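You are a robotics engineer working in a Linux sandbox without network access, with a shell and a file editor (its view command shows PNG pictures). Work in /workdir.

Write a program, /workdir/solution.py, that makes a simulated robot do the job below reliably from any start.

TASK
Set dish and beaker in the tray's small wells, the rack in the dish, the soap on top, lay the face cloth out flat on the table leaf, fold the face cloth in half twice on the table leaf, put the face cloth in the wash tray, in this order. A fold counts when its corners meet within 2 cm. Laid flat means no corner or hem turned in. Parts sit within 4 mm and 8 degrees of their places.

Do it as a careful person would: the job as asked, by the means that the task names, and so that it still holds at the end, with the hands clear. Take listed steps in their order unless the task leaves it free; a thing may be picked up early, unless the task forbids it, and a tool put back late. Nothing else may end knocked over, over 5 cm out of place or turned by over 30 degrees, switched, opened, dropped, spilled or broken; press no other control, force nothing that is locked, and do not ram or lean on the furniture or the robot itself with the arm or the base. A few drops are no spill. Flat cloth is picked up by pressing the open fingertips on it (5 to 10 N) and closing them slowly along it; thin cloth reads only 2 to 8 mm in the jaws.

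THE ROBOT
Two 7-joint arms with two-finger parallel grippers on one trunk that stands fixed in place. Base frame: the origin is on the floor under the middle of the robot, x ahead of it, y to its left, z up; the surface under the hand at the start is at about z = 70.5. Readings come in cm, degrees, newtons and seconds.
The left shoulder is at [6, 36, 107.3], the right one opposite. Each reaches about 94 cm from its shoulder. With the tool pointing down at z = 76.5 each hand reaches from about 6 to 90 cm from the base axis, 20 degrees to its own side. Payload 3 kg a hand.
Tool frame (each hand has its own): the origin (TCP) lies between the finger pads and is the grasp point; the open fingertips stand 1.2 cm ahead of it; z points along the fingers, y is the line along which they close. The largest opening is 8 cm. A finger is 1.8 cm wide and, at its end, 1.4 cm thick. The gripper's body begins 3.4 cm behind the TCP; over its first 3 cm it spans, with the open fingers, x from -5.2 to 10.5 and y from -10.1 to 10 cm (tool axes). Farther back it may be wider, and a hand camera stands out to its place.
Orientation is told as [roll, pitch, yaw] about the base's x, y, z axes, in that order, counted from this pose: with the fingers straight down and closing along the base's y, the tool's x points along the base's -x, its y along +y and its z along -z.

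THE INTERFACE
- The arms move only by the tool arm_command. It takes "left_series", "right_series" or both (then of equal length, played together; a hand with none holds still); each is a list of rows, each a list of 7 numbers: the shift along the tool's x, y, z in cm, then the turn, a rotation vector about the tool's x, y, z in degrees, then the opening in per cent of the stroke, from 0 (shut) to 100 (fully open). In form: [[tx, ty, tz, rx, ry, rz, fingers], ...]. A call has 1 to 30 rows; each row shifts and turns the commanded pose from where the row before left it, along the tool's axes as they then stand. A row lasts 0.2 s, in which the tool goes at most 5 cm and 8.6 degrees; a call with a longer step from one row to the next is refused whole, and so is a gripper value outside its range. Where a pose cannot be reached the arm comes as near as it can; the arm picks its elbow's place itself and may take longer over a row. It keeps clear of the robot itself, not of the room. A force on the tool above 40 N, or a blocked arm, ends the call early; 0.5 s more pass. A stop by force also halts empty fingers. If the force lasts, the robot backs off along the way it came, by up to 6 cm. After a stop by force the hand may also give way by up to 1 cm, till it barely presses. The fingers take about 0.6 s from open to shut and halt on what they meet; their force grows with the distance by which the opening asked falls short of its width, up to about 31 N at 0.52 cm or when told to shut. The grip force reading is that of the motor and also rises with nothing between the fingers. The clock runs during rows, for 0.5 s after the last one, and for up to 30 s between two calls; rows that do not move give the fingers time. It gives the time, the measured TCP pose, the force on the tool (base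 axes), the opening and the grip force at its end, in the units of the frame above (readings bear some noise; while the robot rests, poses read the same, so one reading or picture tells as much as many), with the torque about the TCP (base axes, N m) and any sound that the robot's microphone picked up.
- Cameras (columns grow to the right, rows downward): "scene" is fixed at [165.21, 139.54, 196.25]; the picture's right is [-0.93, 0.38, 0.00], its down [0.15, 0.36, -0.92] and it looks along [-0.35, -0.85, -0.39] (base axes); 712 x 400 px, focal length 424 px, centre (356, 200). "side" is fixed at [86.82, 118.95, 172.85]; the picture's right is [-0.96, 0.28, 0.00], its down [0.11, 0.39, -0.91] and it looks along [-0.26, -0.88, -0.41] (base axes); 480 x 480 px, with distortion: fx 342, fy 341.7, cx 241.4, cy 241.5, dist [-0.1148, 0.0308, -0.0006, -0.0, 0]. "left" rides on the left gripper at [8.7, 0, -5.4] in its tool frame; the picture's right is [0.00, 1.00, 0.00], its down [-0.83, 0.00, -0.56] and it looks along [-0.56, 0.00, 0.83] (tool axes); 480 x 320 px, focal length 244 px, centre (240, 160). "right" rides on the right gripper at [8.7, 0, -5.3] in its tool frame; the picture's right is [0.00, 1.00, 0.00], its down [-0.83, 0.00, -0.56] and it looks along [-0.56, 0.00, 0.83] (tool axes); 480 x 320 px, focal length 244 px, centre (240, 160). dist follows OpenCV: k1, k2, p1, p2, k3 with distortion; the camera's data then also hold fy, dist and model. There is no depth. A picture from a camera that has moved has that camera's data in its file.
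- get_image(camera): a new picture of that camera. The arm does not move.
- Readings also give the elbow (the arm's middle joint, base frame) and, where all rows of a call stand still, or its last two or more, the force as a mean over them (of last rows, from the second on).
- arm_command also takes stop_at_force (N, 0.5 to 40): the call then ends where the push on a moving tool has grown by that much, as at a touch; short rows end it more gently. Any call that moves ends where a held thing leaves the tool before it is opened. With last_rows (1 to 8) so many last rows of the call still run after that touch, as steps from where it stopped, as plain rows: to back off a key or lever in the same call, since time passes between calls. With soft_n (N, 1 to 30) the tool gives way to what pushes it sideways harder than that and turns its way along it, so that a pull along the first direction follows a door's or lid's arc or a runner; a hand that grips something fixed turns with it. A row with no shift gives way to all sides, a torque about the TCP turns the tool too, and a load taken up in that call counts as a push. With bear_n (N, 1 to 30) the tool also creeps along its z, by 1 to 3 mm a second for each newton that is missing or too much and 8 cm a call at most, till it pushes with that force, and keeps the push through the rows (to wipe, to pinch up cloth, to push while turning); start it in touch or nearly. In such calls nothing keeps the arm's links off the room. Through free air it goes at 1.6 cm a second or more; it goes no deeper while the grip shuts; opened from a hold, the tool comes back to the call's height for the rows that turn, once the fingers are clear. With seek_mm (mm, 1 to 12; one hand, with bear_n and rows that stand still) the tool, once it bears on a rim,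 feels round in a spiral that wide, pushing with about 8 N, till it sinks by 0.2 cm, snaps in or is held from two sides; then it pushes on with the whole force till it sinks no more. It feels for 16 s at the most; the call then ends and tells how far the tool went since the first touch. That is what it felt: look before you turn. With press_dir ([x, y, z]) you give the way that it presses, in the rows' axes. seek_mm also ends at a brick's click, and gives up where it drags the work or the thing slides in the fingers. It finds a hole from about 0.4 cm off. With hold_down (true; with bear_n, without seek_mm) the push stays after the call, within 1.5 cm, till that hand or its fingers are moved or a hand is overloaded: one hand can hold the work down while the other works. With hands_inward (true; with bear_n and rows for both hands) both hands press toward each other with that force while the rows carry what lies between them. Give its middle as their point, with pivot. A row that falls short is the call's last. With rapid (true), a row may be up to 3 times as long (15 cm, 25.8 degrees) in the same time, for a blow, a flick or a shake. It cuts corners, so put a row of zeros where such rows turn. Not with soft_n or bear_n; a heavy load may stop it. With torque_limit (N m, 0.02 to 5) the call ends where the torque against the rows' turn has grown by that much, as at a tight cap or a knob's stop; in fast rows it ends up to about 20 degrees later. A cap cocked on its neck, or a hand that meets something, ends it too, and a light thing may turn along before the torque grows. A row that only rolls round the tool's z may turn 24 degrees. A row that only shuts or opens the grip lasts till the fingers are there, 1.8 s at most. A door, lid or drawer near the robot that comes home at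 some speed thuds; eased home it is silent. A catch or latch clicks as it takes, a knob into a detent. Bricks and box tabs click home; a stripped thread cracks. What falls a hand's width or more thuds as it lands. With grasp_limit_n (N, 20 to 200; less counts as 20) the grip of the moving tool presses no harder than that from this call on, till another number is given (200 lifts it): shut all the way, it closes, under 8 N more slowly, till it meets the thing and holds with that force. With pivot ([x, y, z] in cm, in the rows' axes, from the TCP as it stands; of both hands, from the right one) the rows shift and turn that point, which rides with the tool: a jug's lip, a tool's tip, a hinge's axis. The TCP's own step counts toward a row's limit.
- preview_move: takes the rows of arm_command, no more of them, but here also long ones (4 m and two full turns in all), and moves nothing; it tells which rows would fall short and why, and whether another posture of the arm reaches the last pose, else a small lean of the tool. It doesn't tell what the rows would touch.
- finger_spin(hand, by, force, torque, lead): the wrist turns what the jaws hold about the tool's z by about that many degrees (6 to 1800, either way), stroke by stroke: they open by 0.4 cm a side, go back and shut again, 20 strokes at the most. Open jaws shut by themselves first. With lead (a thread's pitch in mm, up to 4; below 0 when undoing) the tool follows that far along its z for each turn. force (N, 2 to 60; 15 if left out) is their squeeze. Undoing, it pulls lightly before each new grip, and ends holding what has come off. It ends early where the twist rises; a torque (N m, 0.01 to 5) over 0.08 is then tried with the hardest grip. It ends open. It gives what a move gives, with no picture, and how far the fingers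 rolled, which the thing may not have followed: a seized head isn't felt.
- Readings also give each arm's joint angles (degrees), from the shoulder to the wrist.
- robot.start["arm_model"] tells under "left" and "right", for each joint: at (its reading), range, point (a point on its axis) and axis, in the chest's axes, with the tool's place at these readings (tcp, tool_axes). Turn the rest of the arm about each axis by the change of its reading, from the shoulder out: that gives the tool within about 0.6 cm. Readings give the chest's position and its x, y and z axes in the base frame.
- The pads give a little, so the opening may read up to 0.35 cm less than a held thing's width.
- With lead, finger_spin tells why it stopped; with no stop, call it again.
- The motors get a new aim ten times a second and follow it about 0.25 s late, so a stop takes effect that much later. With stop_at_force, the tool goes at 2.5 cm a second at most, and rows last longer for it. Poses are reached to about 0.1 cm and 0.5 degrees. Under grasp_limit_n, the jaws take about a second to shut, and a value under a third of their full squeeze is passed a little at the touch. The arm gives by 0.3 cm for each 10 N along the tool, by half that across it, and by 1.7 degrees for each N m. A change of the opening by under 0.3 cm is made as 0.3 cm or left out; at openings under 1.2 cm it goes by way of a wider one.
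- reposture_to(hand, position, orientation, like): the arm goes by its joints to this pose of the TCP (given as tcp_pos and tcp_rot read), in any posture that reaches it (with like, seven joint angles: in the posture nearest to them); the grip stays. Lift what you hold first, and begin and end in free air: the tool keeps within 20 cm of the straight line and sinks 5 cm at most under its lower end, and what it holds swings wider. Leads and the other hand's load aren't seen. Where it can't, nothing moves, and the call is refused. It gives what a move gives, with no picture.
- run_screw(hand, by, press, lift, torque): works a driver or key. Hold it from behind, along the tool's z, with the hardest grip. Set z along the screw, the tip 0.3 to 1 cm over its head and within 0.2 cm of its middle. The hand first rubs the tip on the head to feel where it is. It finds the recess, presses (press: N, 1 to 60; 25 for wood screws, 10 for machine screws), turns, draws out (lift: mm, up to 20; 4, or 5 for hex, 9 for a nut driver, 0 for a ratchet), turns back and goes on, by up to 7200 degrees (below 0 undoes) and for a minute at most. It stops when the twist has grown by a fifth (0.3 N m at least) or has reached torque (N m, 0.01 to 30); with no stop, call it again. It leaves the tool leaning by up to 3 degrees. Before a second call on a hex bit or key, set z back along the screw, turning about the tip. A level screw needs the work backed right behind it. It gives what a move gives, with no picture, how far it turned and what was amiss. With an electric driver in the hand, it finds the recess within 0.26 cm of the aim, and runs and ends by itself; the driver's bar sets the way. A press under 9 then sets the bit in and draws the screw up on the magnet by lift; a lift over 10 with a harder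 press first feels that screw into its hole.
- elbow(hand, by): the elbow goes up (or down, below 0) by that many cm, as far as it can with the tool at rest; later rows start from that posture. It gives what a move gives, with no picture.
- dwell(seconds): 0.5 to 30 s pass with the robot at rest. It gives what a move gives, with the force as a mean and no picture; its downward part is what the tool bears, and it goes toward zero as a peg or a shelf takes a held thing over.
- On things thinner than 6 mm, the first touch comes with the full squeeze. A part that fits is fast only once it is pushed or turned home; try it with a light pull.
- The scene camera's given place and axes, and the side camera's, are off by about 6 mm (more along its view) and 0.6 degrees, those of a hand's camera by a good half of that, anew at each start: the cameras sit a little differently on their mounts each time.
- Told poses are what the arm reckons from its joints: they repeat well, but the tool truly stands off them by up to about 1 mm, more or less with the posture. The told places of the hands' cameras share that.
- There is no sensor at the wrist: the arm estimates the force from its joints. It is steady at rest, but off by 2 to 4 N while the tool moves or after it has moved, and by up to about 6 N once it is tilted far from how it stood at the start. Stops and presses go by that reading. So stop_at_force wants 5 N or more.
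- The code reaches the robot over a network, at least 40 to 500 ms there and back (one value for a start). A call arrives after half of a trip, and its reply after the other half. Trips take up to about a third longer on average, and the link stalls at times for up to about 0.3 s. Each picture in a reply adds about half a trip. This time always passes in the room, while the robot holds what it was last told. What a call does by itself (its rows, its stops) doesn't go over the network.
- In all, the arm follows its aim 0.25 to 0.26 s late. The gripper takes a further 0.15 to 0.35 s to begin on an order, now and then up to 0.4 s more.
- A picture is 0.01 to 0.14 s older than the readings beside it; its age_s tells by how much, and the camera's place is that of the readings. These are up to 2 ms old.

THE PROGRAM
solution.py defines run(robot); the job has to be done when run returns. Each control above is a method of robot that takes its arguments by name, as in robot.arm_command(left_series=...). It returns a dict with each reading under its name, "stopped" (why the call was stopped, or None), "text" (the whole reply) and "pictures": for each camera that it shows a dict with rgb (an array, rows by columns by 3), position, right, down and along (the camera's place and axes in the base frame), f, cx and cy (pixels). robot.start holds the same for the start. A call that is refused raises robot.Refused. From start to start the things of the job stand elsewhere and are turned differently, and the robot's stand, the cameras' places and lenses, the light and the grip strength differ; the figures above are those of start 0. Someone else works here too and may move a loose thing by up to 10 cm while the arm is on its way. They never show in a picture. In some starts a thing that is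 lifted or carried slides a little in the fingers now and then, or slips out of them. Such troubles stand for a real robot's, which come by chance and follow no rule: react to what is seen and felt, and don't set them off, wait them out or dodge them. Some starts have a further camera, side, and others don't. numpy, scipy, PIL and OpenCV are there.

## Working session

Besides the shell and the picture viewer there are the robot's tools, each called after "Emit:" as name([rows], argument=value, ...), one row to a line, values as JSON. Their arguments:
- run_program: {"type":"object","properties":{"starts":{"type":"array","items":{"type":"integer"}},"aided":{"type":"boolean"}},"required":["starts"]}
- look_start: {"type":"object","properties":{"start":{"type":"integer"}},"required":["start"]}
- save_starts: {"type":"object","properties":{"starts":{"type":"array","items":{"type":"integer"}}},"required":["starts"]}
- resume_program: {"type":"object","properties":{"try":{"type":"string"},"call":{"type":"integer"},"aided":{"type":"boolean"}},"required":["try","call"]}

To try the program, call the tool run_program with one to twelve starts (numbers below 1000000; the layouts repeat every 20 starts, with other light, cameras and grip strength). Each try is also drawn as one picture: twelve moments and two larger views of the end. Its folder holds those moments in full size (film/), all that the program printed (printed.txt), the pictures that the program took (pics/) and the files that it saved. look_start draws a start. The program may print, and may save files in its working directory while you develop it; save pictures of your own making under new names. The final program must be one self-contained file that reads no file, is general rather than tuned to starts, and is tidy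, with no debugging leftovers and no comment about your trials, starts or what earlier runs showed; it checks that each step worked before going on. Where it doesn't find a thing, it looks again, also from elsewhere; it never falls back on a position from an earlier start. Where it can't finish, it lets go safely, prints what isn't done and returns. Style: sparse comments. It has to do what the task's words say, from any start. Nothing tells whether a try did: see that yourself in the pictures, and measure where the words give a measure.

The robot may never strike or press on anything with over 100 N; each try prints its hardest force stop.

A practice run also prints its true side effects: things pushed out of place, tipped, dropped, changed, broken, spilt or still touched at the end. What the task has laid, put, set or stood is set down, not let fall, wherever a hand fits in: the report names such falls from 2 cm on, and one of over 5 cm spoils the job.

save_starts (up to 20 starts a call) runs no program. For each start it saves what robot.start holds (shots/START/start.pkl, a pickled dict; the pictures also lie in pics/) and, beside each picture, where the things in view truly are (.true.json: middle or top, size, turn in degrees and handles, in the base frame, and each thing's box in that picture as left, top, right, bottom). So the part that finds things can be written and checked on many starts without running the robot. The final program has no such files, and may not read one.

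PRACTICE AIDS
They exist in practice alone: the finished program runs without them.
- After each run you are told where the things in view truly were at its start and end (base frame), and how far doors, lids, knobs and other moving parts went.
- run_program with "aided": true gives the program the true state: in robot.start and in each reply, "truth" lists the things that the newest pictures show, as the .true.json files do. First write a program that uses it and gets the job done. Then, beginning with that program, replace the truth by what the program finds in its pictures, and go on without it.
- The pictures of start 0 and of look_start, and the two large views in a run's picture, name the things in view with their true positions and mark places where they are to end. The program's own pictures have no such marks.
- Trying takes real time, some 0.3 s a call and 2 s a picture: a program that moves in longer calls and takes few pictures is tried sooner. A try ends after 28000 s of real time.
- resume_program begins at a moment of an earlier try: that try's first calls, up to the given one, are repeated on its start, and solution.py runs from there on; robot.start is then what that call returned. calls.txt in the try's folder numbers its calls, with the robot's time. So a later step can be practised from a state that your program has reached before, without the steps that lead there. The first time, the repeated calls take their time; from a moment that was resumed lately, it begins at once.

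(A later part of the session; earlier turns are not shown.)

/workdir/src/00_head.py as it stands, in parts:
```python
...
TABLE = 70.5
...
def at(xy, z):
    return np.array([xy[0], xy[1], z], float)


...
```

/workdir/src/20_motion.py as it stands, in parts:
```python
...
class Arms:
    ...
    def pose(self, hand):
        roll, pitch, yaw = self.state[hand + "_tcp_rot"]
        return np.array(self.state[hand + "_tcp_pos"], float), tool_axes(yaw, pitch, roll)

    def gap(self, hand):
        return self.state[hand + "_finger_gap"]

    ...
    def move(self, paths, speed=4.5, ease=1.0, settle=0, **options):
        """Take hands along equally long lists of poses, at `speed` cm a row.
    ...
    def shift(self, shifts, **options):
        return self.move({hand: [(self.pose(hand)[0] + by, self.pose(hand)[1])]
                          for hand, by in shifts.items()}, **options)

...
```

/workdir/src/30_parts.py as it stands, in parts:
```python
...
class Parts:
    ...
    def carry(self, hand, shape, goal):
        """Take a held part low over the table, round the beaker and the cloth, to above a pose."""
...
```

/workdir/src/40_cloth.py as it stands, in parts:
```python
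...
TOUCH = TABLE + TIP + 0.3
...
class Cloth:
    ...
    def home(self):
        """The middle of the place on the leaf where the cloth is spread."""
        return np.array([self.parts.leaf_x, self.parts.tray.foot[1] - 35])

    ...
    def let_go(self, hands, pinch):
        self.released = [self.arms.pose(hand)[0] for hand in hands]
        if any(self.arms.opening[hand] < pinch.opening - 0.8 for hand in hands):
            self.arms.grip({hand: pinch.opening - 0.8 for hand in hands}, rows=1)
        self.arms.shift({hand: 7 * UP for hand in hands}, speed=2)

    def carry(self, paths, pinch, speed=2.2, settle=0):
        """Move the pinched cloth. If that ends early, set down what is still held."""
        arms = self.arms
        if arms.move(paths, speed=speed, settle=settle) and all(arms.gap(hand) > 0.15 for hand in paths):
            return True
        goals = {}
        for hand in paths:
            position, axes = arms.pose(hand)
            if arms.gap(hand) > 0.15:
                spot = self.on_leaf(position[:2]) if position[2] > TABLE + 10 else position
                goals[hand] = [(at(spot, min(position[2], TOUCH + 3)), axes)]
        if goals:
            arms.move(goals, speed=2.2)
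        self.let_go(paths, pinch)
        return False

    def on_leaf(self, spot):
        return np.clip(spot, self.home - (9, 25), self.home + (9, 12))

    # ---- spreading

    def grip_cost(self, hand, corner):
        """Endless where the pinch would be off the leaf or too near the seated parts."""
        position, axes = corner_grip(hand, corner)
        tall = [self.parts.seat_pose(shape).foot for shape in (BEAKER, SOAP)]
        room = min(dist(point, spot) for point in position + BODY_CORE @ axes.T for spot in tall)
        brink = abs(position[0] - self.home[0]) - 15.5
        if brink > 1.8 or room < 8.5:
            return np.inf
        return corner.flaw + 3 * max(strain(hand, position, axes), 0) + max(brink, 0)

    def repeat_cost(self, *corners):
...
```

```bash
cd /workdir && cat src/20_motion.py
```

```text
# ---------------------------------------------------------------- arms

SHORTEST, LONGEST = 23.3, 69.0


def shoulder(hand):
    return np.array([6.0, 36.0 * SIDE[hand], 107.3])


def twist(hand, position, axes):
    """The tool's yaw, unwrapped to the side on which the wrist joint can get there."""
    middle = heading(position - shoulder(hand)) - 45 * SIDE[hand]
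    return middle + wrap(heading(axes[:, 1]) - 90 - middle)


def stretch(hand, position, axes):
    """The distance from the shoulder to the wrist."""
    z = axes[:, 2]
    back = shoulder(hand) - position + 20.7 * z
    return np.linalg.norm(back - 8.8 * unit(back - (back @ z) * z))


def strain(hand, position, axes):
    """Below 0 where the arm reaches the pose with room to spare; grows with the shortfall."""
    roll = twist(hand, position, axes) - heading(position - shoulder(hand)) + 45 * SIDE[hand]
    return max(stretch(hand, position, axes) - LONGEST, (abs(roll) - 148) / 3)


def leant(hand, position, axes, hinge=None, longest=LONGEST):
    """The pose, leant as little as keeps the arm from being cramped or overstretched."""
    outward = at(across(position[:2] - shoulder(hand)[:2]), 0)
    hinge = outward if hinge is None else hinge * np.sign(hinge @ outward)
    cramped = stretch(hand, position, axes) < SHORTEST
    for lean in range(26):
        leaning = turn(hinge, lean if cramped else -lean) @ axes
        if SHORTEST <= stretch(hand, position, leaning) <= longest:
            break
    return position, leaning


def blend(hand, start, end, share):
    """A pose part of the way between two, turning the way round that the wrist allows."""
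    yaws = [twist(hand, *pose) for pose in (start, end)]
    first, last = (turn(UP, -yaw) @ pose[1] for yaw, pose in zip(yaws, (start, end)))
    swing = Rotation.from_matrix(last @ first.T).as_rotvec()
    lean = Rotation.from_rotvec(share * swing).as_matrix()
    axes = turn(UP, yaws[0] + share * (yaws[1] - yaws[0])) @ lean @ first
    return start[0] + share * (end[0] - start[0]), axes


def angle_between(first, second):
    return float(np.degrees(Rotation.from_matrix(first.T @ second).magnitude()))


def vantage(hand, target, distance, yaw, pitch, roll=0.0):
    """The tool pose that shows a point from as steeply above as the arm's reach allows."""
    poses = []
    for lean in np.arange(pitch, -30, -7):
        axes = tool_axes(yaw, lean, roll)
        camera = target - distance * (axes @ (CAMERA_ALONG - 0.12 * CAMERA_DOWN))
        poses.append((camera - axes @ CAMERA_AT, axes))
    return min(poses, key=lambda pose: max(strain(hand, *pose), 0))


def arm_spans(positions):
    """Seen from above, the steps from each point along the right arm to each along the left one."""
    left, right = (np.linspace(shoulder(hand), positions[hand], 30)[:, :2] for hand in HANDS)
    return left[:, None] - right


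def parked(hand):
    return np.array([40.0, 52.0 * SIDE[hand], 100.0]), tool_axes()


class Arms:
    """Moves, grips and pictures in base coordinates."""

    def __init__(self, robot):
        self.robot = robot
        self.state = dict(robot.start)
        self.opening = {hand: self.gap(hand) for hand in HANDS}
        self.cameras = {hand: Camera() for hand in HANDS}
        self.easy = {hand: list(self.state[hand + "_joint angles"]) for hand in HANDS}

    def pose(self, hand):
        roll, pitch, yaw = self.state[hand + "_tcp_rot"]
        return np.array(self.state[hand + "_tcp_pos"], float), tool_axes(yaw, pitch, roll)

    def gap(self, hand):
        return self.state[hand + "_finger_gap"]

    def force(self, hand):
        return np.array(self.state[hand + "_force"], float)

    def look(self, hand):
        picture = self.robot.get_image(camera=hand)["pictures"][hand]
        return View(picture, self.cameras[hand], self.gap(hand))

    def send(self, rows, **options):
        """Play rows; False if something ended them early."""
        for first in range(0, len(next(iter(rows.values()))), 30):
            series = {hand + "_series": r[first:first + 30] for hand, r in rows.items()}
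            try:
                self.state.update(self.robot.arm_command(**series, **options))
            except self.robot.Refused as refusal:
                raise Failed(f"a move was refused: {refusal}")
            if self.state["stopped"]:
                return False
        return True

    def percent(self, hand):
        return float(np.clip(100 * self.opening[hand] / STROKE, 0, 100))

    def move(self, paths, speed=4.5, ease=1.0, settle=0, **options):
        """Take hands along equally long lists of poses, at `speed` cm a row.

        Returns whether they all arrived.
        """
        paths = {hand: [self.pose(hand)] + list(path) for hand, path in paths.items()}
        for hand, path in paths.items():
            paths[hand] = path[:1] + [leant(hand, *blend(hand, a, b, share), longest=np.inf)
                                      for a, b in zip(path, path[1:]) for share in np.arange(1, 11) / 10]
        legs = 1e-4
        for hand, path in paths.items():
            legs = np.maximum(legs, [
                max(np.linalg.norm(b[0] - a[0]) / speed,
                    angle_between(a[1], blend(hand, a, b, 0.1)[1]) / 0.75)
                for a, b in zip(path, path[1:])])
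        knots = np.r_[0, np.cumsum(legs)]
        count = int(np.ceil(knots[-1] + ease))
        pace = np.minimum(1, np.minimum(np.arange(1, count + 1), np.arange(count, 0, -1)) / (ease + 1))
        while knots[-1] > pace.sum():
            pace = np.insert(pace, len(pace) // 2, min(1, pace.max() + 1 / (ease + 1)))
        places = np.interp(np.cumsum(pace) / pace.sum() * knots[-1], knots, np.arange(len(knots)))
        rows = {}
        for hand, path in paths.items():
            rows[hand], (position, axes) = [], path[0]
            for place in np.r_[places, [places[-1]] * settle]:
                leg = min(int(place), len(path) - 2)
                goal, goal_axes = blend(hand, path[leg], path[leg + 1], place - leg)
                spin = Rotation.from_matrix(axes.T @ goal_axes).as_rotvec(degrees=True)
                rows[hand].append([*map(float, (goal - position) @ axes), *map(float, spin),
                                   self.percent(hand)])
                position, axes = goal, goal_axes
        return self.send(rows, **options) and all(
            np.linalg.norm(self.pose(hand)[0] - path[-1][0]) < 1.2
            and angle_between(self.pose(hand)[1], path[-1][1]) < 4 for hand, path in paths.items())

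    def grip(self, openings, rows=3, drift=None, **options):
        """Bring the fingers to these openings (cm) evenly over so many rows, while the hands drift."""
        series = {hand: [] for hand in openings}
        for hand, opening in openings.items():
            step = (drift[hand] @ self.pose(hand)[1] / rows).tolist() if drift else [0.0] * 3
            start = self.gap(hand) if abs(self.gap(hand) - opening) > 0.25 else opening
            for self.opening[hand] in np.linspace(start, opening, rows + 1)[1:]:
                series[hand].append(step + [0.0] * 3 + [self.percent(hand)])
        return self.send(series, **options)

    def shift(self, shifts, **options):
        return self.move({hand: [(self.pose(hand)[0] + by, self.pose(hand)[1])]
                          for hand, by in shifts.items()}, **options)

    def travel(self, goals, height=TABLE + 13, **options):
        """Go to poses with empty hands, keeping above `height` on the way."""
        paths = {}
        for hand, (goal, goal_axes) in goals.items():
            position, axes = self.pose(hand)
            paths[hand] = [(at(position, max(position[2], height)), axes),
                           (at(goal, max(goal[2], height)), goal_axes), (goal, goal_axes)]
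        return self.move(paths, **options)

    def draw_apart(self):
        """Arms that are too near each other can't even rise, so they first step aside."""
        for hand in ("right", "left", "right"):
            spans = arm_spans({each: self.pose(each)[0] for each in HANDS}).reshape(-1, 2)
            nearest = spans[np.linalg.norm(spans, axis=1).argmin()]
            if np.linalg.norm(nearest) < 21:
                self.shift({hand: at(5 * SIDE[hand] * unit(nearest), 2)}, speed=2)

    def reach(self, goals):
        """Travel; where the arms get in a tangle, unwind them and try once more."""
        if self.travel(goals):
            return True
        self.draw_apart()
        for hand in sorted(HANDS, key=lambda hand: -SIDE[hand] * self.pose(hand)[0][1]):
            position, axes = self.pose(hand)
            self.move({hand: [(at((max(position[0], 42), position[1]), max(position[2], TABLE + 28)), axes)]})
            if self.pose(hand)[0][2] > TABLE + 22:
                with suppress(self.robot.Refused):
                    self.state.update(self.robot.reposture_to(
                        hand=hand, position=parked(hand)[0].tolist(), orientation=[0, 0, 0], like=self.easy[hand]))
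        return self.travel(goals)

    def go(self, hand, goal):
        """Send one empty hand to a pose while the other one makes room."""
        goals = {hand: goal}
        if dist(self.pose(OTHER[hand])[0], parked(OTHER[hand])[0]) > 2:
            goals[OTHER[hand]] = parked(OTHER[hand])
        return self.reach(goals)

    def inspect(self, hand, target, distance, yaw=0.0, pitch=NADIR_PITCH):
        self.opening[hand] = STROKE
        self.go(hand, vantage(hand, target, distance, yaw, pitch))
        return self.look(hand)

    def lower(self, hand, z, speed=0.3):
        """Go straight down to a height or to a touch; returns how far it fell short.

        The force reading is noisy, so a touch counts only if it is felt twice.
        """
        position, axes = self.pose(hand)
        short = np.inf
        for limit in (6, 7, 8, 9):
            self.move({hand: [(at(position, z), axes)]}, speed=speed, ease=0, stop_at_force=limit)
            before, short = short, self.pose(hand)[0][2] - z
            if short < 0.2 or before - short < 0.25:
                break
        return short

    def withdraw(self):
        """Set down whatever is still held, and take the hands out of the way."""
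        holding = {hand: self.pose(hand) for hand in HANDS if self.opening[hand] == 0}
        if holding:
            self.move({hand: [(at(position, TABLE + TIP + 1), axes)] for hand, (position, axes) in holding.items()},
                      speed=0.5, ease=0, stop_at_force=8)
            self.grip({hand: min(self.gap(hand) + 2, STROKE) for hand in holding})
        self.reach({hand: parked(hand) for hand in HANDS})
```

```bash
cd /workdir && ls runs/061_start316/film; sed -n 296,320p src/40_cloth.py; grep -n "Hardest\|hardest\|stop" runs/061_start312/printed.txt | head; head -3 runs/061_start312/calls.txt; grep -v "arm_command$\|get_image$" runs/061_start312/calls.txt | head -20;  grep -v "arm_command$\|get_image$" runs/061_start316/calls.txt | head
```

```text
00_0s.png
01_30s.png
02_63s.png
03_87s.png
04_128s.png
05_163s.png
06_234s.png
07_294s.png
08_413s.png
09_512s.png
10_668s.png
11_729s.png
            on_cloth = all(arms.pose(hand)[0][2] > TABLE + TIP + 0.09 for hand in grips)
            if not on_cloth or all(arms.force(hand)[2] > 3.5 for hand in grips):
                break
        if on_cloth:
            stroke = (pinch.opening - 0.5 * pinch.layers) / 2
            drift = {hand: at(inward[hand], 0) * abs(axes[:2, 1] @ inward[hand]) * stroke
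                     for hand, (_, axes) in grips.items()}
            arms.grip({hand: 1.0 + 0.4 * pinch.layers for hand in grips}, rows=6, drift=drift, bear_n=7)
            for _ in range(3):
                if arms.grip({hand: 0 for hand in grips}, rows=3, bear_n=7):
                    break
            if all(arms.gap(hand) > pinch.thickness for hand in grips):
                return True
            # Opening the way they closed, the fingers smooth out what they have gathered.
            arms.grip({hand: pinch.opening for hand in grips}, rows=8,
                      drift={hand: -way for hand, way in drift.items()}, bear_n=7)
        self.let_go(grips, pinch)
        return False

    def take_corners(self, corners, inward, pinch, grip=corner_grip):
        """Pinch a corner with each of the hands named, after a close look at it."""
        if not self.hover({hand: grip(hand, corner, pinch) for hand, corner in corners.items()}, pinch):
            return False
        grips = {}
        for hand, corner in corners.items():
1 3.8 s arm_command
2 3.9 s get_image
3 6.1 s arm_command
```

View /workdir/runs/061_start316/film.png

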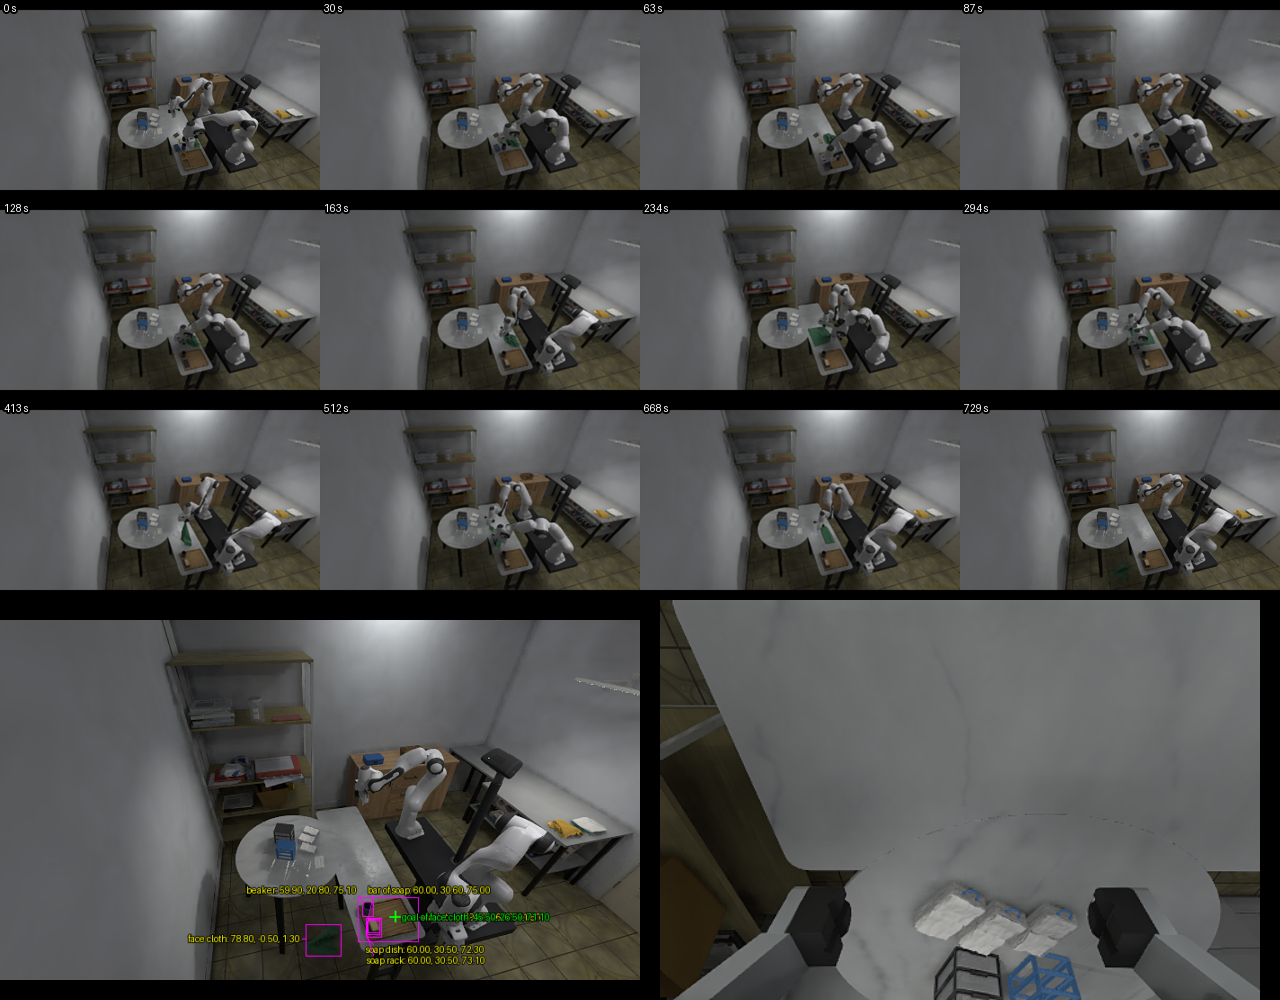

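```bash
cd /workdir && cat src/r0.py src/clog.py src/w1.py src/e26.py b.sh f.sh; grep -il "left the tool\|leaves the tool\|slipp" runs/*/log.txt | wc -l; grep -ih "left the tool\|slipp" runs/*/log.txt | cut -c1-200 | sort | uniq -c | sort -rn | head -20; cat ep.py | head -50
```

```text
SAVED={237:({'left': ([0.3355, 0.1646, -0.1731, -0.0389, -0.0136, -0.5445], [-0.0034, -0.0022]), 'right': ([0.0381, 0.0843, 0.0424, -0.3247, 0.5319, -0.1455], [0.0039, 0.0017])},[49.52, 36.61, 70.5],-0.01),
229:({'left': ([0.0695, -0.0224, -0.8025, -0.0451, -0.2382, -0.0297], [-0.0556, 0.017]), 'right': ([-0.2911, 0.2773, -0.1512, 0.054, 0.6052, 0.5554], [-0.0194, 0.0124])},[59.49, 21.71, 70.5],-0.24),
220:({'left': ([-0.102, -0.2507, 0.1797, -0.3183, 0.1892, -0.0571], [-0.0539, -0.008]), 'right': ([-0.5725, 0.0877, 0.019, -0.1879, 0.3898, 0.4705], [-0.007, 0.043])},[59.59, 31.57, 70.5],-0.22)}
def restore(robot):
    arms=Arms(robot); arms.truth=[]
    M,foot,yaw=min(SAVED.values(),key=lambda v:dist(np.array(v[1])+(-6.5,-24.5,0),arms.pose('right')[0]))
    for h,(m,c) in M.items(): arms.cameras[h].mount[:]=m; arms.cameras[h].cast=np.array(c)
    arms.easy={'left':[6.4, 6.1, 4.8, 128.3, -0.7, 45.7, 11.7],'right':[10.7, 10.9, 4.4, 111.3, -1.0, 57.8, 15.6]}
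    parts=Parts(arms); parts.poses[TRAY]=Pose(foot,float(yaw)); parts.leaf_x=foot[0]+1; parts.seated=set(SEATS)
    cl=Cloth(arms,parts); cl.middle=cl.home-(7,0); cl.crease_side=1
    log('## restored',foot,arms.pose('right')[0],arms.gap('right'))
    return cl
CLOTHLOG[0]=False
def tcs(arms):
    t=true_thing(arms,'face cloth','own_corners')
    return (t['own_corners'],t['lies_open']) if t else None
def _wrap(name,fmt):
    f=getattr(Cloth,name)
    def g(self,*a,**k):
        r=f(self,*a,**k); log('##',name,*fmt(self,a,r)); return r
    setattr(Cloth,name,g)
def cstr(c): return '(%.1f,%.1f a%d f%.1f)'%(*c.tip,c.angle,c.flaw)
def _ov(s,a,r):
    q,m=r.quad(); return ['n%d'%s.arms.n,'area %d'%r.area,q.round(1).tolist(),side_lengths(q).round(1).tolist(),'misfit %.1f ruck %.1f'%(m,r.rucked),'stage',s.stage(r),'TRUE',tcs(s.arms)]
_wrap('overview',_ov)
_wrap('best_pair',lambda s,a,r:['%.1f'%r[0],r[1] and {h:cstr(c) for h,c in r[1].items()},[cstr(c) for c in a[0].corners()]])
_wrap('take_corners',lambda s,a,r:[r,{h:(cstr(c),s.arms.gap(h)) for h,c in a[0].items()}])
_wrap('take_side',lambda s,a,r:[r,s.arms.gap(a[0]),s.arms.pose(a[0])[0]])
_wrap('carry',lambda s,a,r:[r,[s.arms.pose(h)[0].round(1).tolist() for h in a[0]]])
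for n in('shake_out','pull','lay','fold_once','fold_again','stow','brush'): _wrap(n,lambda s,a,r:[True,'t%d'%s.arms.state['clock']])
def cloth_stage(cl):
    try: cl.put_away(); print('done',cl.arms.state['clock'],int(time.time()-_T0))
    except Failed as e: print('FAILED',e,cl.arms.state['clock'],int(time.time()-_T0))
_carry=Cloth.carry
def carry(self,paths,*a,**k):
    h=next(iter(paths)); fold=sys._getframe(1).f_code.co_name.startswith('fold')
    if fold: self.arms.look(h); log('## held',tcs(self.arms))
    r=_carry(self,paths,*a,**k)
    if fold: self.arms.look(h); log('## over',tcs(self.arms))
    return r
Cloth.carry=carry
_held=Parts.held
def held(self,view,shape,below):
    r=_held(self,view,shape,below); log('misfit',shape.name,below,r and self.arms.pose('left')[0][2]-r.foot[2],r and r.foot); return r
Parts.held=held
_so=Parts.socket
def socket(self,view,shape):
    r=_so(self,view,shape); log('socket',r and r.foot); return r
Parts.socket=socket
_sits=Parts.sits
def sits(self,shape):
    r=_sits(self,shape); log('sits',shape.name,r,self.poses[shape].foot-self.seat_pose(shape).foot,self.poses[shape].yaw); return r
Parts.sits=sits
_find=Parts.find
def find(self,shape):
    _find(self,shape); p=self.poses[shape]; print('find',shape.name,p.foot.round(1),round(p.yaw),round(p.tilt))
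Parts.find=find
_sv=Parts.survey
def survey(self):
    _sv(self); log('survey',*[(s.name,p.foot.round(2).tolist(),round(p.yaw,1)) for s,p in self.poses.items()])
Parts.survey=survey
_ft=Parts.find_tray
def find_tray(self):
    again=TRAY in self.poses; _ft(self)
    if again: print('find_tray',_tag(),self.tray.foot.round(2))
Parts.find_tray=find_tray
_pa=Cloth.put_away
def put_away(self):
    log('## parts done',self.arms.state['clock']); _pa(self); print('done',self.arms.state['clock'],int(time.time()-_T0))
Cloth.put_away=put_away
_ovv=Cloth.overview
def overview(self,*a):
    if time.time()-_T0>CAP*60: raise Failed('dev time cap')
    return _ovv(self,*a)
Cloth.overview=overview
CAP=55
def run(robot):
    cl=restore(robot); arms=cl.arms; arms.opening['right']=0
    axes=arms.pose('right')[1]; back=axes[:,1]*np.sign(axes[1,1])*1.6
    arms.grip({'right':4.2},rows=8,drift={'right':back},bear_n=7)
    cl.let_go(['right'],END_PINCH)
    p=cl.overview(4)
    for k in range(3):
        cl.fold_again(p,0); p=cl.brush(cl.overview(4))
        if cl.stage(p)!=HALVED: break
    if cl.stage(p)==QUARTERED: cl.stow(p,0); cl.overview(4)
#!/bin/sh
cd /workdir/src && cat 00_head.py 10_vision.py 20_motion.py 30_parts.py $( [ -f 40_cloth.py ] && echo 40_cloth.py ) devwrap.py "$@" > ../solution.py && python3 -m py_compile ../solution.py
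#!/bin/sh
cd /workdir/src && cat 00_head.py 10_vision.py 20_motion.py 30_parts.py 40_cloth.py 90_run.py > ../solution.py && python3 -m py_compile ../solution.py
49
      1   t992 grip-send 3 {'bear_n': 7} ('l', [62.79, 8.85, 72.09], [0.2, -0.5, -50.2], [-0.9, 1.8, 2.2], 0.51) ('r', [61.61, -15.25, 72.18], [-0.4, -0.4, 41.8], [-0.7, 0.5, 2.5], 0.19) stopped in row 1 (lef
      1   t991 grip-send 3 {'bear_n': 7} ('l', [62.79, 8.86, 72.09], [0.2, -0.4, -50.2], [-0.6, 0.8, 1.6], 0.58) ('r', [61.61, -15.26, 72.16], [-0.4, -0.4, 41.8], [-1.4, 0.6, 3.2], 0.19) stopped in row 1 (lef
      1   t990 grip-send 3 {'bear_n': 7} ('l', [62.74, 8.9, 72.1], [0.1, -0.3, -50.2], [-2.1, 1.8, 1.5], 0.61) ('r', [61.6, -15.26, 72.17], [-0.3, -0.4, 41.8], [-0.9, 0.9, 3.5], 0.4) stopped in row 2 (left ha
      1   t95 carry-move 4  ('l', [59.61, -5.87, 76.29], [-0.2, 0.3, -89.6], [-0.9, -0.6, -0.6], 3.53) stopped in row 4 (left hand): the held thing left the tool; the commanded pose is now the 
      1   t91 move-send 7  ('l', [56.97, 32.06, 80.63], [0.2, 0.0, -89.6], [0.5, 1.4, -1.0], 0.0) stopped in row 6 (left hand): the held thing left the tool; the commanded pose is now the 
      1   t871 pinch-grip 3 {'bear_n': 7} ('l', [56.81, -12.17, 72.11], [0.4, 0.2, -146.4], [-0.8, -0.5, -0.1], 0.49) ('r', [50.96, -34.12, 72.1], [-0.1, 0.2, 127.8], [-0.1, 0.0, 2.8], 0.0) stopped in row 2 (
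      1   t833 pinch-grip 6 {'bear_n': 7} ('r', [53.42, -1.56, 73.01], [-0.2, 0.2, -135.1], [-1.9, -2.0, 4.3], 1.26) stopped in row 6 (right hand): the held thing left the tool; the commanded pose is now the
      1   t821 pinch-grip 6 {'bear_n': 7} ('r', [38.34, -22.01, 72.63], [0.2, -0.2, 48.0], [0.1, -1.5, 3.4], 1.36) stopped in row 6 (right hand): the held thing left the tool; the commanded pose is now the
      1   t82 carry-move 12  ('l', [55.78, 11.4, 76.59], [0.3, 0.0, -90.3], [-1.6, -0.5, 1.0], 0.55) stopped in row 9 (left hand): the held thing left the tool; the commanded pose is now the 
      1   t771 pinch-grip 6 {'bear_n': 7} ('l', [47.18, -14.57, 73.02], [-0.3, -0.2, 2.5], [0.4, 3.0, 2.8], 2.63) stopped in row 6 (left hand): the held thing left the tool; the commanded pose is now the 
      1   t763 grip-send 3 {'bear_n': 7} ('l', [72.55, 8.59, 72.09], [0.2, 0.0, -133.2], [0.1, -3.5, 5.7], 0.63) ('r', [72.76, -15.6, 72.13], [-0.1, 0.0, 134.2], [1.1, 1.4, 2.0], 0.54) stopped in row 2 (right
      1   t75 carry-move 10  ('l', [76.39, 27.61, 76.69], [0.3, 0.0, -88.7], [0.7, 0.5, 0.0], 0.0) stopped in row 7 (left hand): the held thing left the tool; the commanded pose is now the 
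      1   t741 grip-send 3 {'bear_n': 7} ('l', [50.13, 9.7, 72.44], [-0.1, -0.1, -92.8], [0.2, 0.1, 3.4], 0.94) ('r', [53.73, -9.38, 72.54], [-0.2, 0.3, 172.3], [-0.6, -0.9, 3.7], 0.4) stopped in row 2 (right
      1   t718 grip-send 3 {'bear_n': 7} ('l', [50.07, 10.11, 72.46], [-0.1, 0.1, -87.4], [-0.7, -0.3, 3.3], 0.69) ('r', [53.98, -9.8, 72.53], [-0.1, 0.2, 168.1], [-0.8, -0.1, 5.0], 1.09) stopped in row 1 (le
      1   t713 pinch-grip 3 {'bear_n': 7} ('r', [39.68, 12.99, 72.4], [-0.1, -0.2, 2.4], [0.0, 0.3, 2.3], 0.96) stopped in row 1 (right hand): the held thing left the tool; the commanded pose is now the
      1   t711 pinch-grip 3 {'bear_n': 7} ('l', [49.66, -6.21, 72.11], [0.1, -0.4, -39.0], [0.1, 1.0, 1.3], 0.65) ('r', [50.11, -29.03, 72.11], [-0.5, -0.4, 45.1], [-0.2, 2.6, -0.2], 0.6) stopped in row 2 (le
      1   t661 grip-send 3 {'bear_n': 7} ('l', [54.29, 8.07, 72.17], [-0.1, -0.5, -76.3], [-0.9, -1.4, 5.2], 0.87) ('r', [56.54, -9.83, 72.19], [0.3, -0.5, 42.9], [0.3, -0.3, 1.5], 0.84) stopped in row 1 (rig
      1   t63 run-move 20  ('l', [67.01, -5.17, 82.95], [0.3, -0.1, -87.4], [0.2, -2.4, -0.6], 0.38) stopped in row 6 (left hand): the held thing left the tool; the commanded pose is now the 
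      1   t618 pinch-grip 3 {'bear_n': 7} ('l', [36.64, -19.25, 73.25], [-0.1, 0.2, 0.4], [0.3, -0.2, 4.3], 2.11) stopped in row 2 (left hand): the held thing left the tool; the commanded pose is now the 
      1   t61 carry-move 9  ('l', [58.33, -0.14, 76.41], [0.1, -0.2, -90.2], [-0.4, -1.8, -0.1], 0.74) stopped in row 1 (left hand): the held thing left the tool; the commanded pose is now the 
import glob,re,ast,sys,numpy as np
rows=[]
for f in sorted(sum([glob.glob('runs/%s_*/log.txt'%r) for r in sys.argv[1:]],[])):
    L=open(f).read().split('\n')
    for i,l in enumerate(L):
        if l.startswith('## take_side'):
            nxt=[x for x in L[i:] if x.startswith('## fold_again') or x.startswith('## stow')]
            if not nxt or not nxt[0].startswith('## fold_again'): continue
            j=max(k for k in range(i) if L[k].startswith('## overview'))
            ov=L[j]; q=np.array(ast.literal_eval(re.search(r'area \d+ (\[\[.*?\]\])',ov).group(1)))
            T=np.array(ast.literal_eval(ov.split('TRUE')[1].strip())[0])
            left=T[np.argsort(-T[:,1])[:2]]; left=left[np.argsort(left[:,2])]
            g=[re.search(r"\('r', (\[.*?\]), \[.*?\], (\[.*?\]), ([\d.]+)\)",x).groups() for x in L[j:i] if 'pinch-grip' in x]
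            if not g: continue
            nx=[x for x in L[i:] if x.startswith('## overview')]
            if not nx: continue
            st=re.search(r'ruck.*stage (\w+)',nx[0]).group(0) if nx else '?'
            T2=np.array(ast.literal_eval(nx[0].split('TRUE')[1].strip())[0])[:,:2]; D=np.linalg.norm(T2[:,None]-T2,axis=2).max()
            p0=ast.literal_eval(g[0][0]); pe=ast.literal_eval(g[-1][0])
            mid=(q[0]+q[3])/2
            rows.append((float(g[-1][2]),f[5:-8].replace('start',''),l.split()[2][0],'open',g[0][2],'z %.2f %.2f'%(p0[2],pe[2]),'fz',*[ast.literal_eval(x[1])[2] for x in g],'inset %.2f'%(mid[1]-p0[1]),'bot %.1f top %.1f'%(left[0,1]-p0[1],left[1,1]-p0[1]),'cr %.1f'%(q[3,1]-p0[1]),'x%.0f'%p0[0],'D%.1f'%D,st))
for r in sorted(rows): print(*r)
```

```bash
cd /workdir && python3 - <<'E'
import glob,re
lays=0;loss=[]
for f in sorted(glob.glob('runs/0[2-5]*/log.txt')):
    L=open(f).read().split('\n')
    lays+=sum(l.startswith('## lay') for l in L)
    for i,l in enumerate(L):
        if 'carry-move' in l and ('stopped' in l or 'short' in l) and any(x.startswith('## ') for x in L[:i] if 'overview' in x):
            nx=[x for x in L[i:] if re.match('## (lay|pull|shake|fold|stow)',x)]
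            print(f[5:-8],nx[0][:14] if nx else '',l[:250])
print(lays)
E
python3 ep.py 045 046 047 052 | cut -c1-170
```

```text
027_start21 ## lay None t2   t246 carry-move 22  ('l', [59.15, 8.69, 94.3], [1.0, -2.6, -43.9], [0.0, -0.2, -0.3], 0.43) ('r', [60.34, -15.23, 94.23], [-0.7, -0.9, 48.4], [0.7, 0.8, 0.5], 0.0) stopped in row 11 (right hand): the held thing left the tool; the commanded pose is 
039_start26 ## shake_out N   t430 carry-move 50  ('r', [55.84, 10.04, 94.93], [-0.1, 0.2, -5.1], [-1.4, 0.7, -1.5], 0.0) stopped in row 14 (right hand): the held thing left the tool; the commanded pose is now th
039_start27 ## pull None t   t1627 carry-move 13  ('l', [52.63, 10.83, 74.69], [0.3, -0.4, -125.4], [-0.2, -0.3, 1.2], 0.0) stopped in row 3 (left hand): the held thing left the tool; the commanded pose is now the 
039_start31 ## lay None t8   t805 carry-move 23  ('l', [36.52, -6.64, 81.78], [0.0, -0.4, -48.4], [1.1, -0.8, -4.5], 0.65) ('r', [36.64, -30.67, 79.42], [0.0, -0.1, 31.8], [1.0, -0.4, -0.4], 0.68)  right hand out of reach, approached as far as the arm can: row 4 (row 4: the ar
039_start31 ## shake_out N   t1312 carry-move 47  ('r', [48.76, -12.1, 103.34], [0.4, -0.1, 90.1], [1.1, 0.1, 0.6], 0.0) stopped in row 26 (right hand): the held thing left the tool; the commanded pose is now th
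039_start31 ## pull None t   t1382 carry-move 9  ('r', [41.65, -15.8, 79.93], [-0.4, 1.0, -64.7], [0.5, -0.5, 0.5], 0.0)  right hand out of reach, approached as far as the arm can: row 4 (row 4: joint 1, 7 at its end (1 is at the shoulder); short by 1.2 cm and 0.0 degrees)
039_start35 ## lay None t4   t477 carry-move 21  ('l', [55.28, -5.12, 97.9], [0.1, 0.4, -53.1], [0.8, 0.5, -0.8], 0.59) ('r', [56.51, -26.27, 98.03], [-0.1, 0.3, 40.0], [0.4, 1.0, -0.7], 0.37) stopped in row 16 (left hand): the arm was blocked (arm near the other arm); the com
039_start35 ## lay None t4   t481 carry-move 12  ('l', [54.73, -5.83, 87.69], [0.2, 0.3, -53.3], [-0.5, -0.4, -0.9], 0.59) ('r', [55.49, -26.27, 86.59], [-0.2, 0.1, 40.0], [1.6, 1.6, 1.6], 0.37)  left hand out of reach, approached as far as the arm can: row 6 (row 6: the arm w
039_start44 ## lay None t1   t1662 carry-move 23  ('l', [44.98, -5.4, 75.58], [-0.1, -0.3, -45.2], [0.1, -5.0, -1.3], 0.61) ('r', [44.3, -25.63, 75.2], [-0.1, 0.2, 45.0], [0.1, 4.1, 0.0], 0.67)  left hand out of reach, approached as far as the arm can: row 21 (row 21: the arm 
045_start50 ## lay True t3   t335 carry-move 25  ('l', [40.21, -7.27, 96.66], [-0.6, 0.0, -174.8], [-1.3, 0.6, 0.4], 0.35) ('r', [29.07, -18.8, 96.85], [-0.6, 2.1, 95.5], [0.4, 2.1, -0.5], 0.74) stopped in row 17 (right hand): the force on the tool passed its limit at 40 N (th
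045_start50 ## lay True t3   t337 carry-move 12  ('l', [42.14, -6.57, 82.45], [-1.4, -2.6, -167.1], [1.1, 1.3, -2.0], 0.35) ('r', [32.75, -18.77, 81.93], [-2.9, 1.7, 97.7], [1.7, -0.1, -1.4], 0.74) stopped in row 9 (left hand): the force on the tool passed its limit at 46 N (t
046_start68 ## lay True t2   t262 carry-move 23  ('l', [69.26, 2.36, 96.5], [3.0, -9.5, -73.2], [-0.3, 0.2, -1.0], 0.42) ('r', [64.34, -19.25, 96.43], [0.1, 0.4, 34.7], [-2.0, 0.0, -0.8], 0.0) stopped in row 14 (right hand): the held thing left the tool; the commanded pose is 
047_start69 ## lay True t2   t259 carry-move 23  ('l', [73.9, 0.08, 72.78], [2.4, 1.3, -134.7], [-0.6, -0.2, 0.5], 0.0) ('r', [74.0, -27.25, 72.95], [0.1, 0.5, 135.1], [0.4, 0.2, -0.3], 0.46) stopped in row 23 (left hand): the held thing left the tool; the commanded pose is no
304
0.41 047_62 F open 4.2 z 72.38 72.41 fz 6.6 7.1 6.5 inset 2.65 bot 2.7 top 2.2 cr 2.9 x43 D29.7 ruck 0.0 stage 1
0.61 047_76 F open 4.2 z 72.43 72.42 fz 4.8 5.9 6.8 inset 2.78 bot 2.9 top 2.0 cr 2.9 x44 D30.1 ruck 0.0 stage 1
0.72 046_59 T open 4.18 z 72.41 72.38 fz 6.3 7.3 7.2 inset 2.67 bot 2.9 top 2.5 cr 2.6 x59 D16.9 ruck 21.3 stage None
0.72 052_112 F open 4.2 z 72.47 72.39 fz 4.1 6.5 7.4 inset 2.93 bot 2.9 top 2.3 cr 2.9 x48 D29.9 ruck 0.0 stage 1
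0.73 052_112 F open 4.5 z 72.52 72.42 fz 4.1 6.1 6.6 inset 2.97 bot 3.2 top 2.7 cr 3.0 x48 D29.9 ruck 0.0 stage 1
0.74 052_138 F open 4.18 z 72.55 72.46 fz 4.2 5.4 8.6 inset 2.44 bot 2.6 top 1.9 cr 2.5 x49 D29.8 ruck 0.0 stage None
0.75 052_119 F open 4.15 z 72.35 72.40 fz 6.7 6.9 7.5 inset 2.77 bot 2.9 top 1.6 cr 2.9 x59 D30.1 ruck 0.0 stage 1
0.77 045_40 T open 4.18 z 72.42 72.40 fz 5.4 5.7 6.6 inset 2.45 bot 1.8 top 1.9 cr 2.8 x52 D18.8 ruck 19.1 stage None
0.77 047_61 F open 4.2 z 72.43 72.48 fz 3.6 6.2 6.9 inset 2.64 bot 2.2 top 1.6 cr 3.0 x53 D30.0 ruck 0.0 stage 1
0.78 052_117 F open 4.18 z 72.32 72.38 fz 5.4 5.6 9.6 inset 2.67 bot 2.7 top 2.1 cr 2.8 x44 D29.8 ruck 0.0 stage 1
0.79 047_62 T open 4.51 z 72.37 72.38 fz 5.3 7.0 6.6 inset 2.68 bot 2.9 top 2.6 cr 2.8 x44 D1.7 ruck 2.5 stage 2
0.79 047_72 T open 4.18 z 72.51 72.46 fz 3.1 7.4 7.0 7.1 inset 2.87 bot 2.7 top 2.0 cr 3.1 x48 D1.4 ruck 2.4 stage 2
0.8 045_41 T open 4.19 z 72.33 72.39 fz 6.2 7.8 8.1 inset 2.66 bot 2.5 top 1.5 cr 3.1 x53 D1.4 ruck 0.1 stage 2
0.8 045_43 T open 4.18 z 72.36 72.40 fz 6.8 6.0 7.9 inset 2.42 bot 2.4 top 1.9 cr 2.6 x52 D2.1 ruck 2.0 stage 2
0.81 045_47 T open 4.19 z 72.40 72.42 fz 6.4 7.5 7.1 inset 2.57 bot 2.6 top 2.2 cr 2.6 x53 D1.5 ruck 0.2 stage 2
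0.81 046_58 T open 4.21 z 72.43 72.50 fz 5.3 7.7 7.5 inset 2.74 bot 2.7 top 2.1 cr 2.8 x49 D1.3 ruck 0.0 stage 2
0.81 046_63 T open 4.22 z 72.41 72.35 fz 5.9 6.6 7.6 inset 2.39 bot 2.4 top 1.6 cr 2.6 x54 D2.0 ruck 1.3 stage 2
0.81 047_71 T open 4.19 z 72.52 72.44 fz 3.3 6.3 7.5 7.9 inset 2.73 bot 2.7 top 2.0 cr 2.7 x43 D1.2 ruck 0.0 stage 2
0.81 052_118 T open 4.17 z 72.33 72.39 fz 8.4 6.3 7.6 inset 2.44 bot 2.7 top 1.6 cr 2.6 x49 D1.0 ruck 0.0 stage 2
0.81 052_121 T open 4.15 z 72.50 72.50 fz 4.6 7.0 7.7 inset 2.54 bot 2.6 top 1.9 cr 2.6 x53 D1.3 ruck 1.0 stage 2
0.82 045_50 T open 4.19 z 72.40 72.45 fz 5.5 5.8 8.6 inset 2.70 bot 2.5 top 2.2 cr 3.0 x39 D1.8 ruck 0.0 stage 2
0.82 046_55 T open 4.16 z 72.36 72.36 fz 6.2 7.7 6.6 inset 2.74 bot 2.7 top 2.0 cr 2.8 x38 D1.4 ruck 0.2 stage 2
0.82 047_75 T open 4.18 z 72.41 72.40 fz 5.6 5.6 6.9 inset 2.58 bot 2.6 top 2.2 cr 2.8 x39 D1.8 ruck 1.6 stage 2
0.82 052_138 T open 4.18 z 72.60 72.38 fz 2.6 6.2 7.0 6.7 inset 2.51 bot 2.6 top 1.5 cr 2.6 x48 D1.1 ruck 0.0 stage 2
0.83 045_42 T open 4.18 z 72.39 72.47 fz 6.5 7.9 7.3 inset 2.52 bot 2.7 top 2.3 cr 2.6 x44 D1.4 ruck 0.6 stage 2
0.83 046_65 T open 4.16 z 72.36 72.40 fz 6.6 7.2 6.9 inset 2.59 bot 2.5 top 2.2 cr 2.6 x49 D1.4 ruck 0.6 stage 2
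0.83 047_74 T open 4.16 z 72.31 72.37 fz 6.9 5.3 1.6 6.0 inset 2.57 bot 2.8 top 1.9 cr 2.6 x39 D0.9 ruck 0.4 stage 2
0.83 052_114 T open 4.16 z 72.44 72.38 fz 4.0 7.6 6.4 inset 2.74 bot 3.0 top 1.7 cr 2.7 x39 D1.4 ruck 0.0 stage 2
0.84 045_46 T open 4.2 z 72.43 72.42 fz 5.8 7.0 7.2 inset 2.61 bot 2.7 top 2.1 cr 2.6 x54 D1.4 ruck 0.8 stage 2
0.84 046_54 T open 4.18 z 72.43 72.23 fz 3.0 7.3 6.7 7.6 inset 2.73 bot 2.8 top 1.8 cr 2.7 x39 D1.6 ruck 0.2 stage 2
0.84 047_61 T open 4.51 z 72.49 72.53 fz 3.7 6.5 7.1 inset 2.85 bot 2.9 top 2.3 cr 3.2 x54 D1.6 ruck 2.2 stage 2
0.84 047_69 T open 4.14 z 72.49 72.36 fz 3.7 7.0 7.0 inset 2.81 bot 3.1 top 1.7 cr 2.7 x54 D1.1 ruck 0.0 stage 2
0.84 052_113 T open 4.2 z 72.43 72.48 fz 4.4 7.1 7.7 inset 2.74 bot 2.6 top 1.9 cr 3.1 x38 D1.8 ruck 0.7 stage 2
0.84 052_133 T open 4.16 z 72.44 72.33 fz 5.0 5.3 6.0 inset 2.60 bot 2.6 top 1.8 cr 2.7 x39 D1.3 ruck 0.3 stage 2
0.85 047_76 T open 4.5 z 72.44 72.37 fz 5.4 6.4 7.2 inset 2.96 bot 3.4 top 2.7 cr 3.1 x44 D8.8 ruck 20.2 stage None
0.85 052_112 T open 4.19 z 72.56 72.46 fz 2.9 6.6 5.5 7.1 inset 2.83 bot 3.0 top 2.0 cr 2.7 x49 D0.9 ruck 0.0 stage 2
0.85 052_112 T open 4.79 z 72.59 72.42 fz 3.1 7.1 6.0 6.6 inset 3.25 bot 3.8 top 3.5 cr 3.2 x48 D1.9 ruck 3.9 stage None
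0.85 052_117 T open 4.14 z 72.34 72.37 fz 6.8 7.8 7.3 inset 2.72 bot 2.8 top 2.2 cr 2.7 x44 D1.8 ruck 5.6 stage None
0.85 052_117 T open 4.48 z 72.29 72.33 fz 5.5 4.4 7.5 inset 2.92 bot 3.3 top 2.9 cr 3.0 x44 D1.7 ruck 3.9 stage None
0.86 045_45 T open 4.17 z 72.40 72.44 fz 5.2 6.9 7.7 inset 2.57 bot 2.7 top 1.7 cr 2.7 x48 D2.0 ruck 0.4 stage 2
0.86 045_52 T open 4.21 z 72.54 72.47 fz 3.4 7.3 7.8 7.0 inset 2.60 bot 2.7 top 2.1 cr 2.6 x49 D1.4 ruck 0.8 stage 2
0.86 047_66 T open 4.18 z 72.42 72.45 fz 4.8 5.8 7.3 inset 2.47 bot 2.4 top 1.6 cr 2.7 x53 D1.2 ruck 0.2 stage 2
0.86 052_124 T open 4.2 z 72.47 72.36 fz 3.5 6.4 8.1 7.4 inset 2.74 bot 2.7 top 1.8 cr 2.9 x48 D1.2 ruck 0.3 stage 2
0.87 046_57 T open 4.19 z 72.59 72.48 fz 4.2 6.8 6.7 inset 2.72 bot 2.8 top 2.2 cr 2.7 x43 D1.5 ruck 2.0 stage 2
0.87 046_73 T open 4.15 z 72.37 72.41 fz 5.2 7.2 7.0 inset 2.54 bot 2.8 top 2.1 cr 2.5 x39 D1.6 ruck 0.2 stage 2
0.87 052_116 T open 4.14 z 72.60 72.38 fz 2.5 6.4 7.9 5.9 inset 2.46 bot 2.5 top 1.5 cr 2.7 x43 D0.9 ruck 0.0 stage 2
0.88 052_119 T open 4.49 z 72.43 72.38 fz 5.6 6.0 7.9 inset 3.11 bot 3.7 top 2.6 cr 3.3 x59 D1.6 ruck 0.0 stage 2
0.89 052_115 T open 4.22 z 72.29 72.32 fz 7.1 6.7 7.0 inset 2.56 bot 2.7 top 1.8 cr 2.5 x38 D1.1 ruck 0.0 stage 2
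0.9 045_49 T open 4.17 z 72.38 72.42 fz 4.9 6.2 5.2 inset 2.54 bot 2.7 top 2.2 cr 2.5 x54 D1.3 ruck 1.3 stage 2
0.9 046_64 T open 4.17 z 72.34 72.35 fz 6.4 7.9 7.7 inset 2.69 bot 2.6 top 1.9 cr 3.0 x49 D1.3 ruck 0.7 stage 2
0.9 047_67 T open 4.19 z 72.43 72.43 fz 3.9 6.4 6.7 inset 2.44 bot 2.7 top 1.9 cr 2.4 x53 D1.1 ruck 0.0 stage 2
0.9 047_80 T open 4.21 z 72.43 72.33 fz 4.6 6.3 7.6 inset 2.60 bot 2.7 top 1.7 cr 2.8 x54 D1.2 ruck 0.1 stage 2
0.91 045_48 T open 4.21 z 72.42 72.38 fz 4.6 5.3 6.9 inset 2.76 bot 3.0 top 2.5 cr 2.7 x53 D3.2 ruck 3.7 stage None
0.92 047_70 T open 4.2 z 72.34 72.30 fz 6.5 6.9 6.5 inset 2.65 bot 2.8 top 1.8 cr 2.7 x39 D1.3 ruck 0.4 stage 2
```

```bash
cd /workdir && cp src/40_cloth.py src/40_cloth_060.bak && python3 - <<'E'
p='src/40_cloth.py'
s=open(p).read()
old=s[s.index("    def carry(self, paths, pinch"):s.index("    # ---- spreading")]
new='''    def carry(self, paths, pinch, speed=2.2, settle=0):
        """Move the pinched cloth. If that ends early, set down what is still held."""
        if self.arms.move(paths, speed=speed, settle=settle) and len(self.holding(paths)) == len(paths):
            return True
        self.draw_in(paths)
        goals = {}
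        for hand in self.holding(paths):
            position, axes = self.arms.pose(hand)
            spot = self.on_leaf(position[:2]) if position[2] > TABLE + 10 else position
            goals[hand] = [(at(spot, min(position[2], TOUCH + 3)), axes)]
        if goals:
            self.arms.move(goals, speed=2.2)
        self.let_go(paths, pinch)
        return False

    def holding(self, hands):
        return [hand for hand in hands if self.arms.gap(hand) > 0.15]

    def draw_in(self, hands):
        """Hanging cloth may reach below the leaf, so it is drawn in over the edge before it is set down."""
        for _ in range(2):
            held = [self.arms.pose(hand)[0] for hand in self.holding(hands)]
            if held and held[0][2] > TABLE + 10:
                offset = np.mean(held, axis=0)[0] - self.home[0]
                if abs(offset) > 6:
                    self.arms.shift({hand: at((-1.2 * offset, 0), 0) for hand in hands}, speed=2.2)

    def on_leaf(self, spot):
        return np.clip(spot, self.home - (9, 25), self.home + (9, 12))

'''
s=s.replace(old,new)
open(p,'w').write(s)
E
cat src/devwrap.py; cat mounts.py | head -30; grep -n "def at" -A4 src/00_head.py; grep -n "leaf_x" src/30_parts.py
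```

```text
import pickle, time, sys
_T0=time.time()
_look=Arms.look
def _tag():
    f=sys._getframe(2); n=[]
    while f and len(n)<2:
        if f.f_code.co_name not in('<lambda>','<listcomp>'): n.append(f.f_code.co_name)
        f=f.f_back
    return '-'.join(n[::-1])
def look(self,hand):
    r=dict(self.robot.get_image(camera=hand)); self.n=getattr(self,'n',-1)+1
    r['last']={k:v for k,v in self.state.items() if k not in('pictures','truth')}; r['mount']=self.cameras[hand].mount.copy(); r['cast']=self.cameras[hand].cast
    r['truth']=[t for t in r.get('truth',[]) if t['name'] not in('cotton wipe','small drawer')]
    self.truth=r['truth']
    pickle.dump(r,open('L%03d_%s_%s.pkl'%(self.n,hand[0],_tag()),'wb'))
    log('look',self.n,hand,_tag(),[(t['own_corners'],t['lies_open'],t['top_z']) for t in r['truth'] if t['name']=='face cloth'] if CLOTHLOG[0] else '')
    return View(r['pictures'][hand],self.cameras[hand],self.gap(hand))
Arms.look=look
CLOTHLOG=[False]
_LOG=open('log.txt','a')
def log(*a):
    print(*[np.round(x,2).tolist() if isinstance(x,(np.ndarray,float)) else x for x in a],file=_LOG,flush=True)
_send=Arms.send
def send(self,rows,**o):
    ok=_send(self,rows,**o); s=self.state
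    log('  t%.0f'%s['clock'],_tag(),len(next(iter(rows.values()))),o or '',*[(h[0],s[h+'_tcp_pos'],s[h+'_tcp_rot'],s[h+'_force'],s[h+'_finger_gap']) for h in rows],(s['stopped'] or '')[:90],*[l for l in s['text'].split('\n') if any(k in l for k in('sound','short','heard','reach'))])
    return ok
Arms.send=send
def true_thing(arms,name,key='centre'):
    for t in arms.truth:
        if t['name']==name and key in t: return t
"""replay the survey of an unaided run and write src/r0.py with restore()"""
from dev import *
import json,sys,glob,os
from PIL import Image
d=sys.argv[1]
F=[f for f in sorted(glob.glob(f'runs/{d}/pics/*.json'),key=lambda f:int(os.path.basename(f).split('_')[0])) if not os.path.basename(f).startswith('000')]
class A:
    cameras={h:Camera() for h in HANDS}; k=0
    def inspect(s,hand,*a,**k):
        f=F[s.k]; s.k+=1; assert hand in f,(hand,f)
        p=json.load(open(f)); p['rgb']=np.array(Image.open(f[:-5]+'.png').convert('RGB')); return View(p,s.cameras[hand],8.)
a=A(); pa=Parts(a); pa.survey()
M={h:(c.mount.round(4).tolist(),None if c.cast is None else np.round(c.cast,4).tolist()) for h,c in a.cameras.items()}
print(f'{int(d.split("start")[1])}:({M},{pa.tray.foot.round(2).tolist()},{pa.tray.yaw:.2f}),')
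77:def at(xy, z):
78-    return np.array([xy[0], xy[1], z], float)
79-
80-
81-def turn(axis, angle):
55:        self.leaf_x = None
101:        self.leaf_x = self.tray.foot[0] + 1
227:            cost = np.maximum(abs(spots[..., 0] - self.leaf_x) - 12, 0)
```

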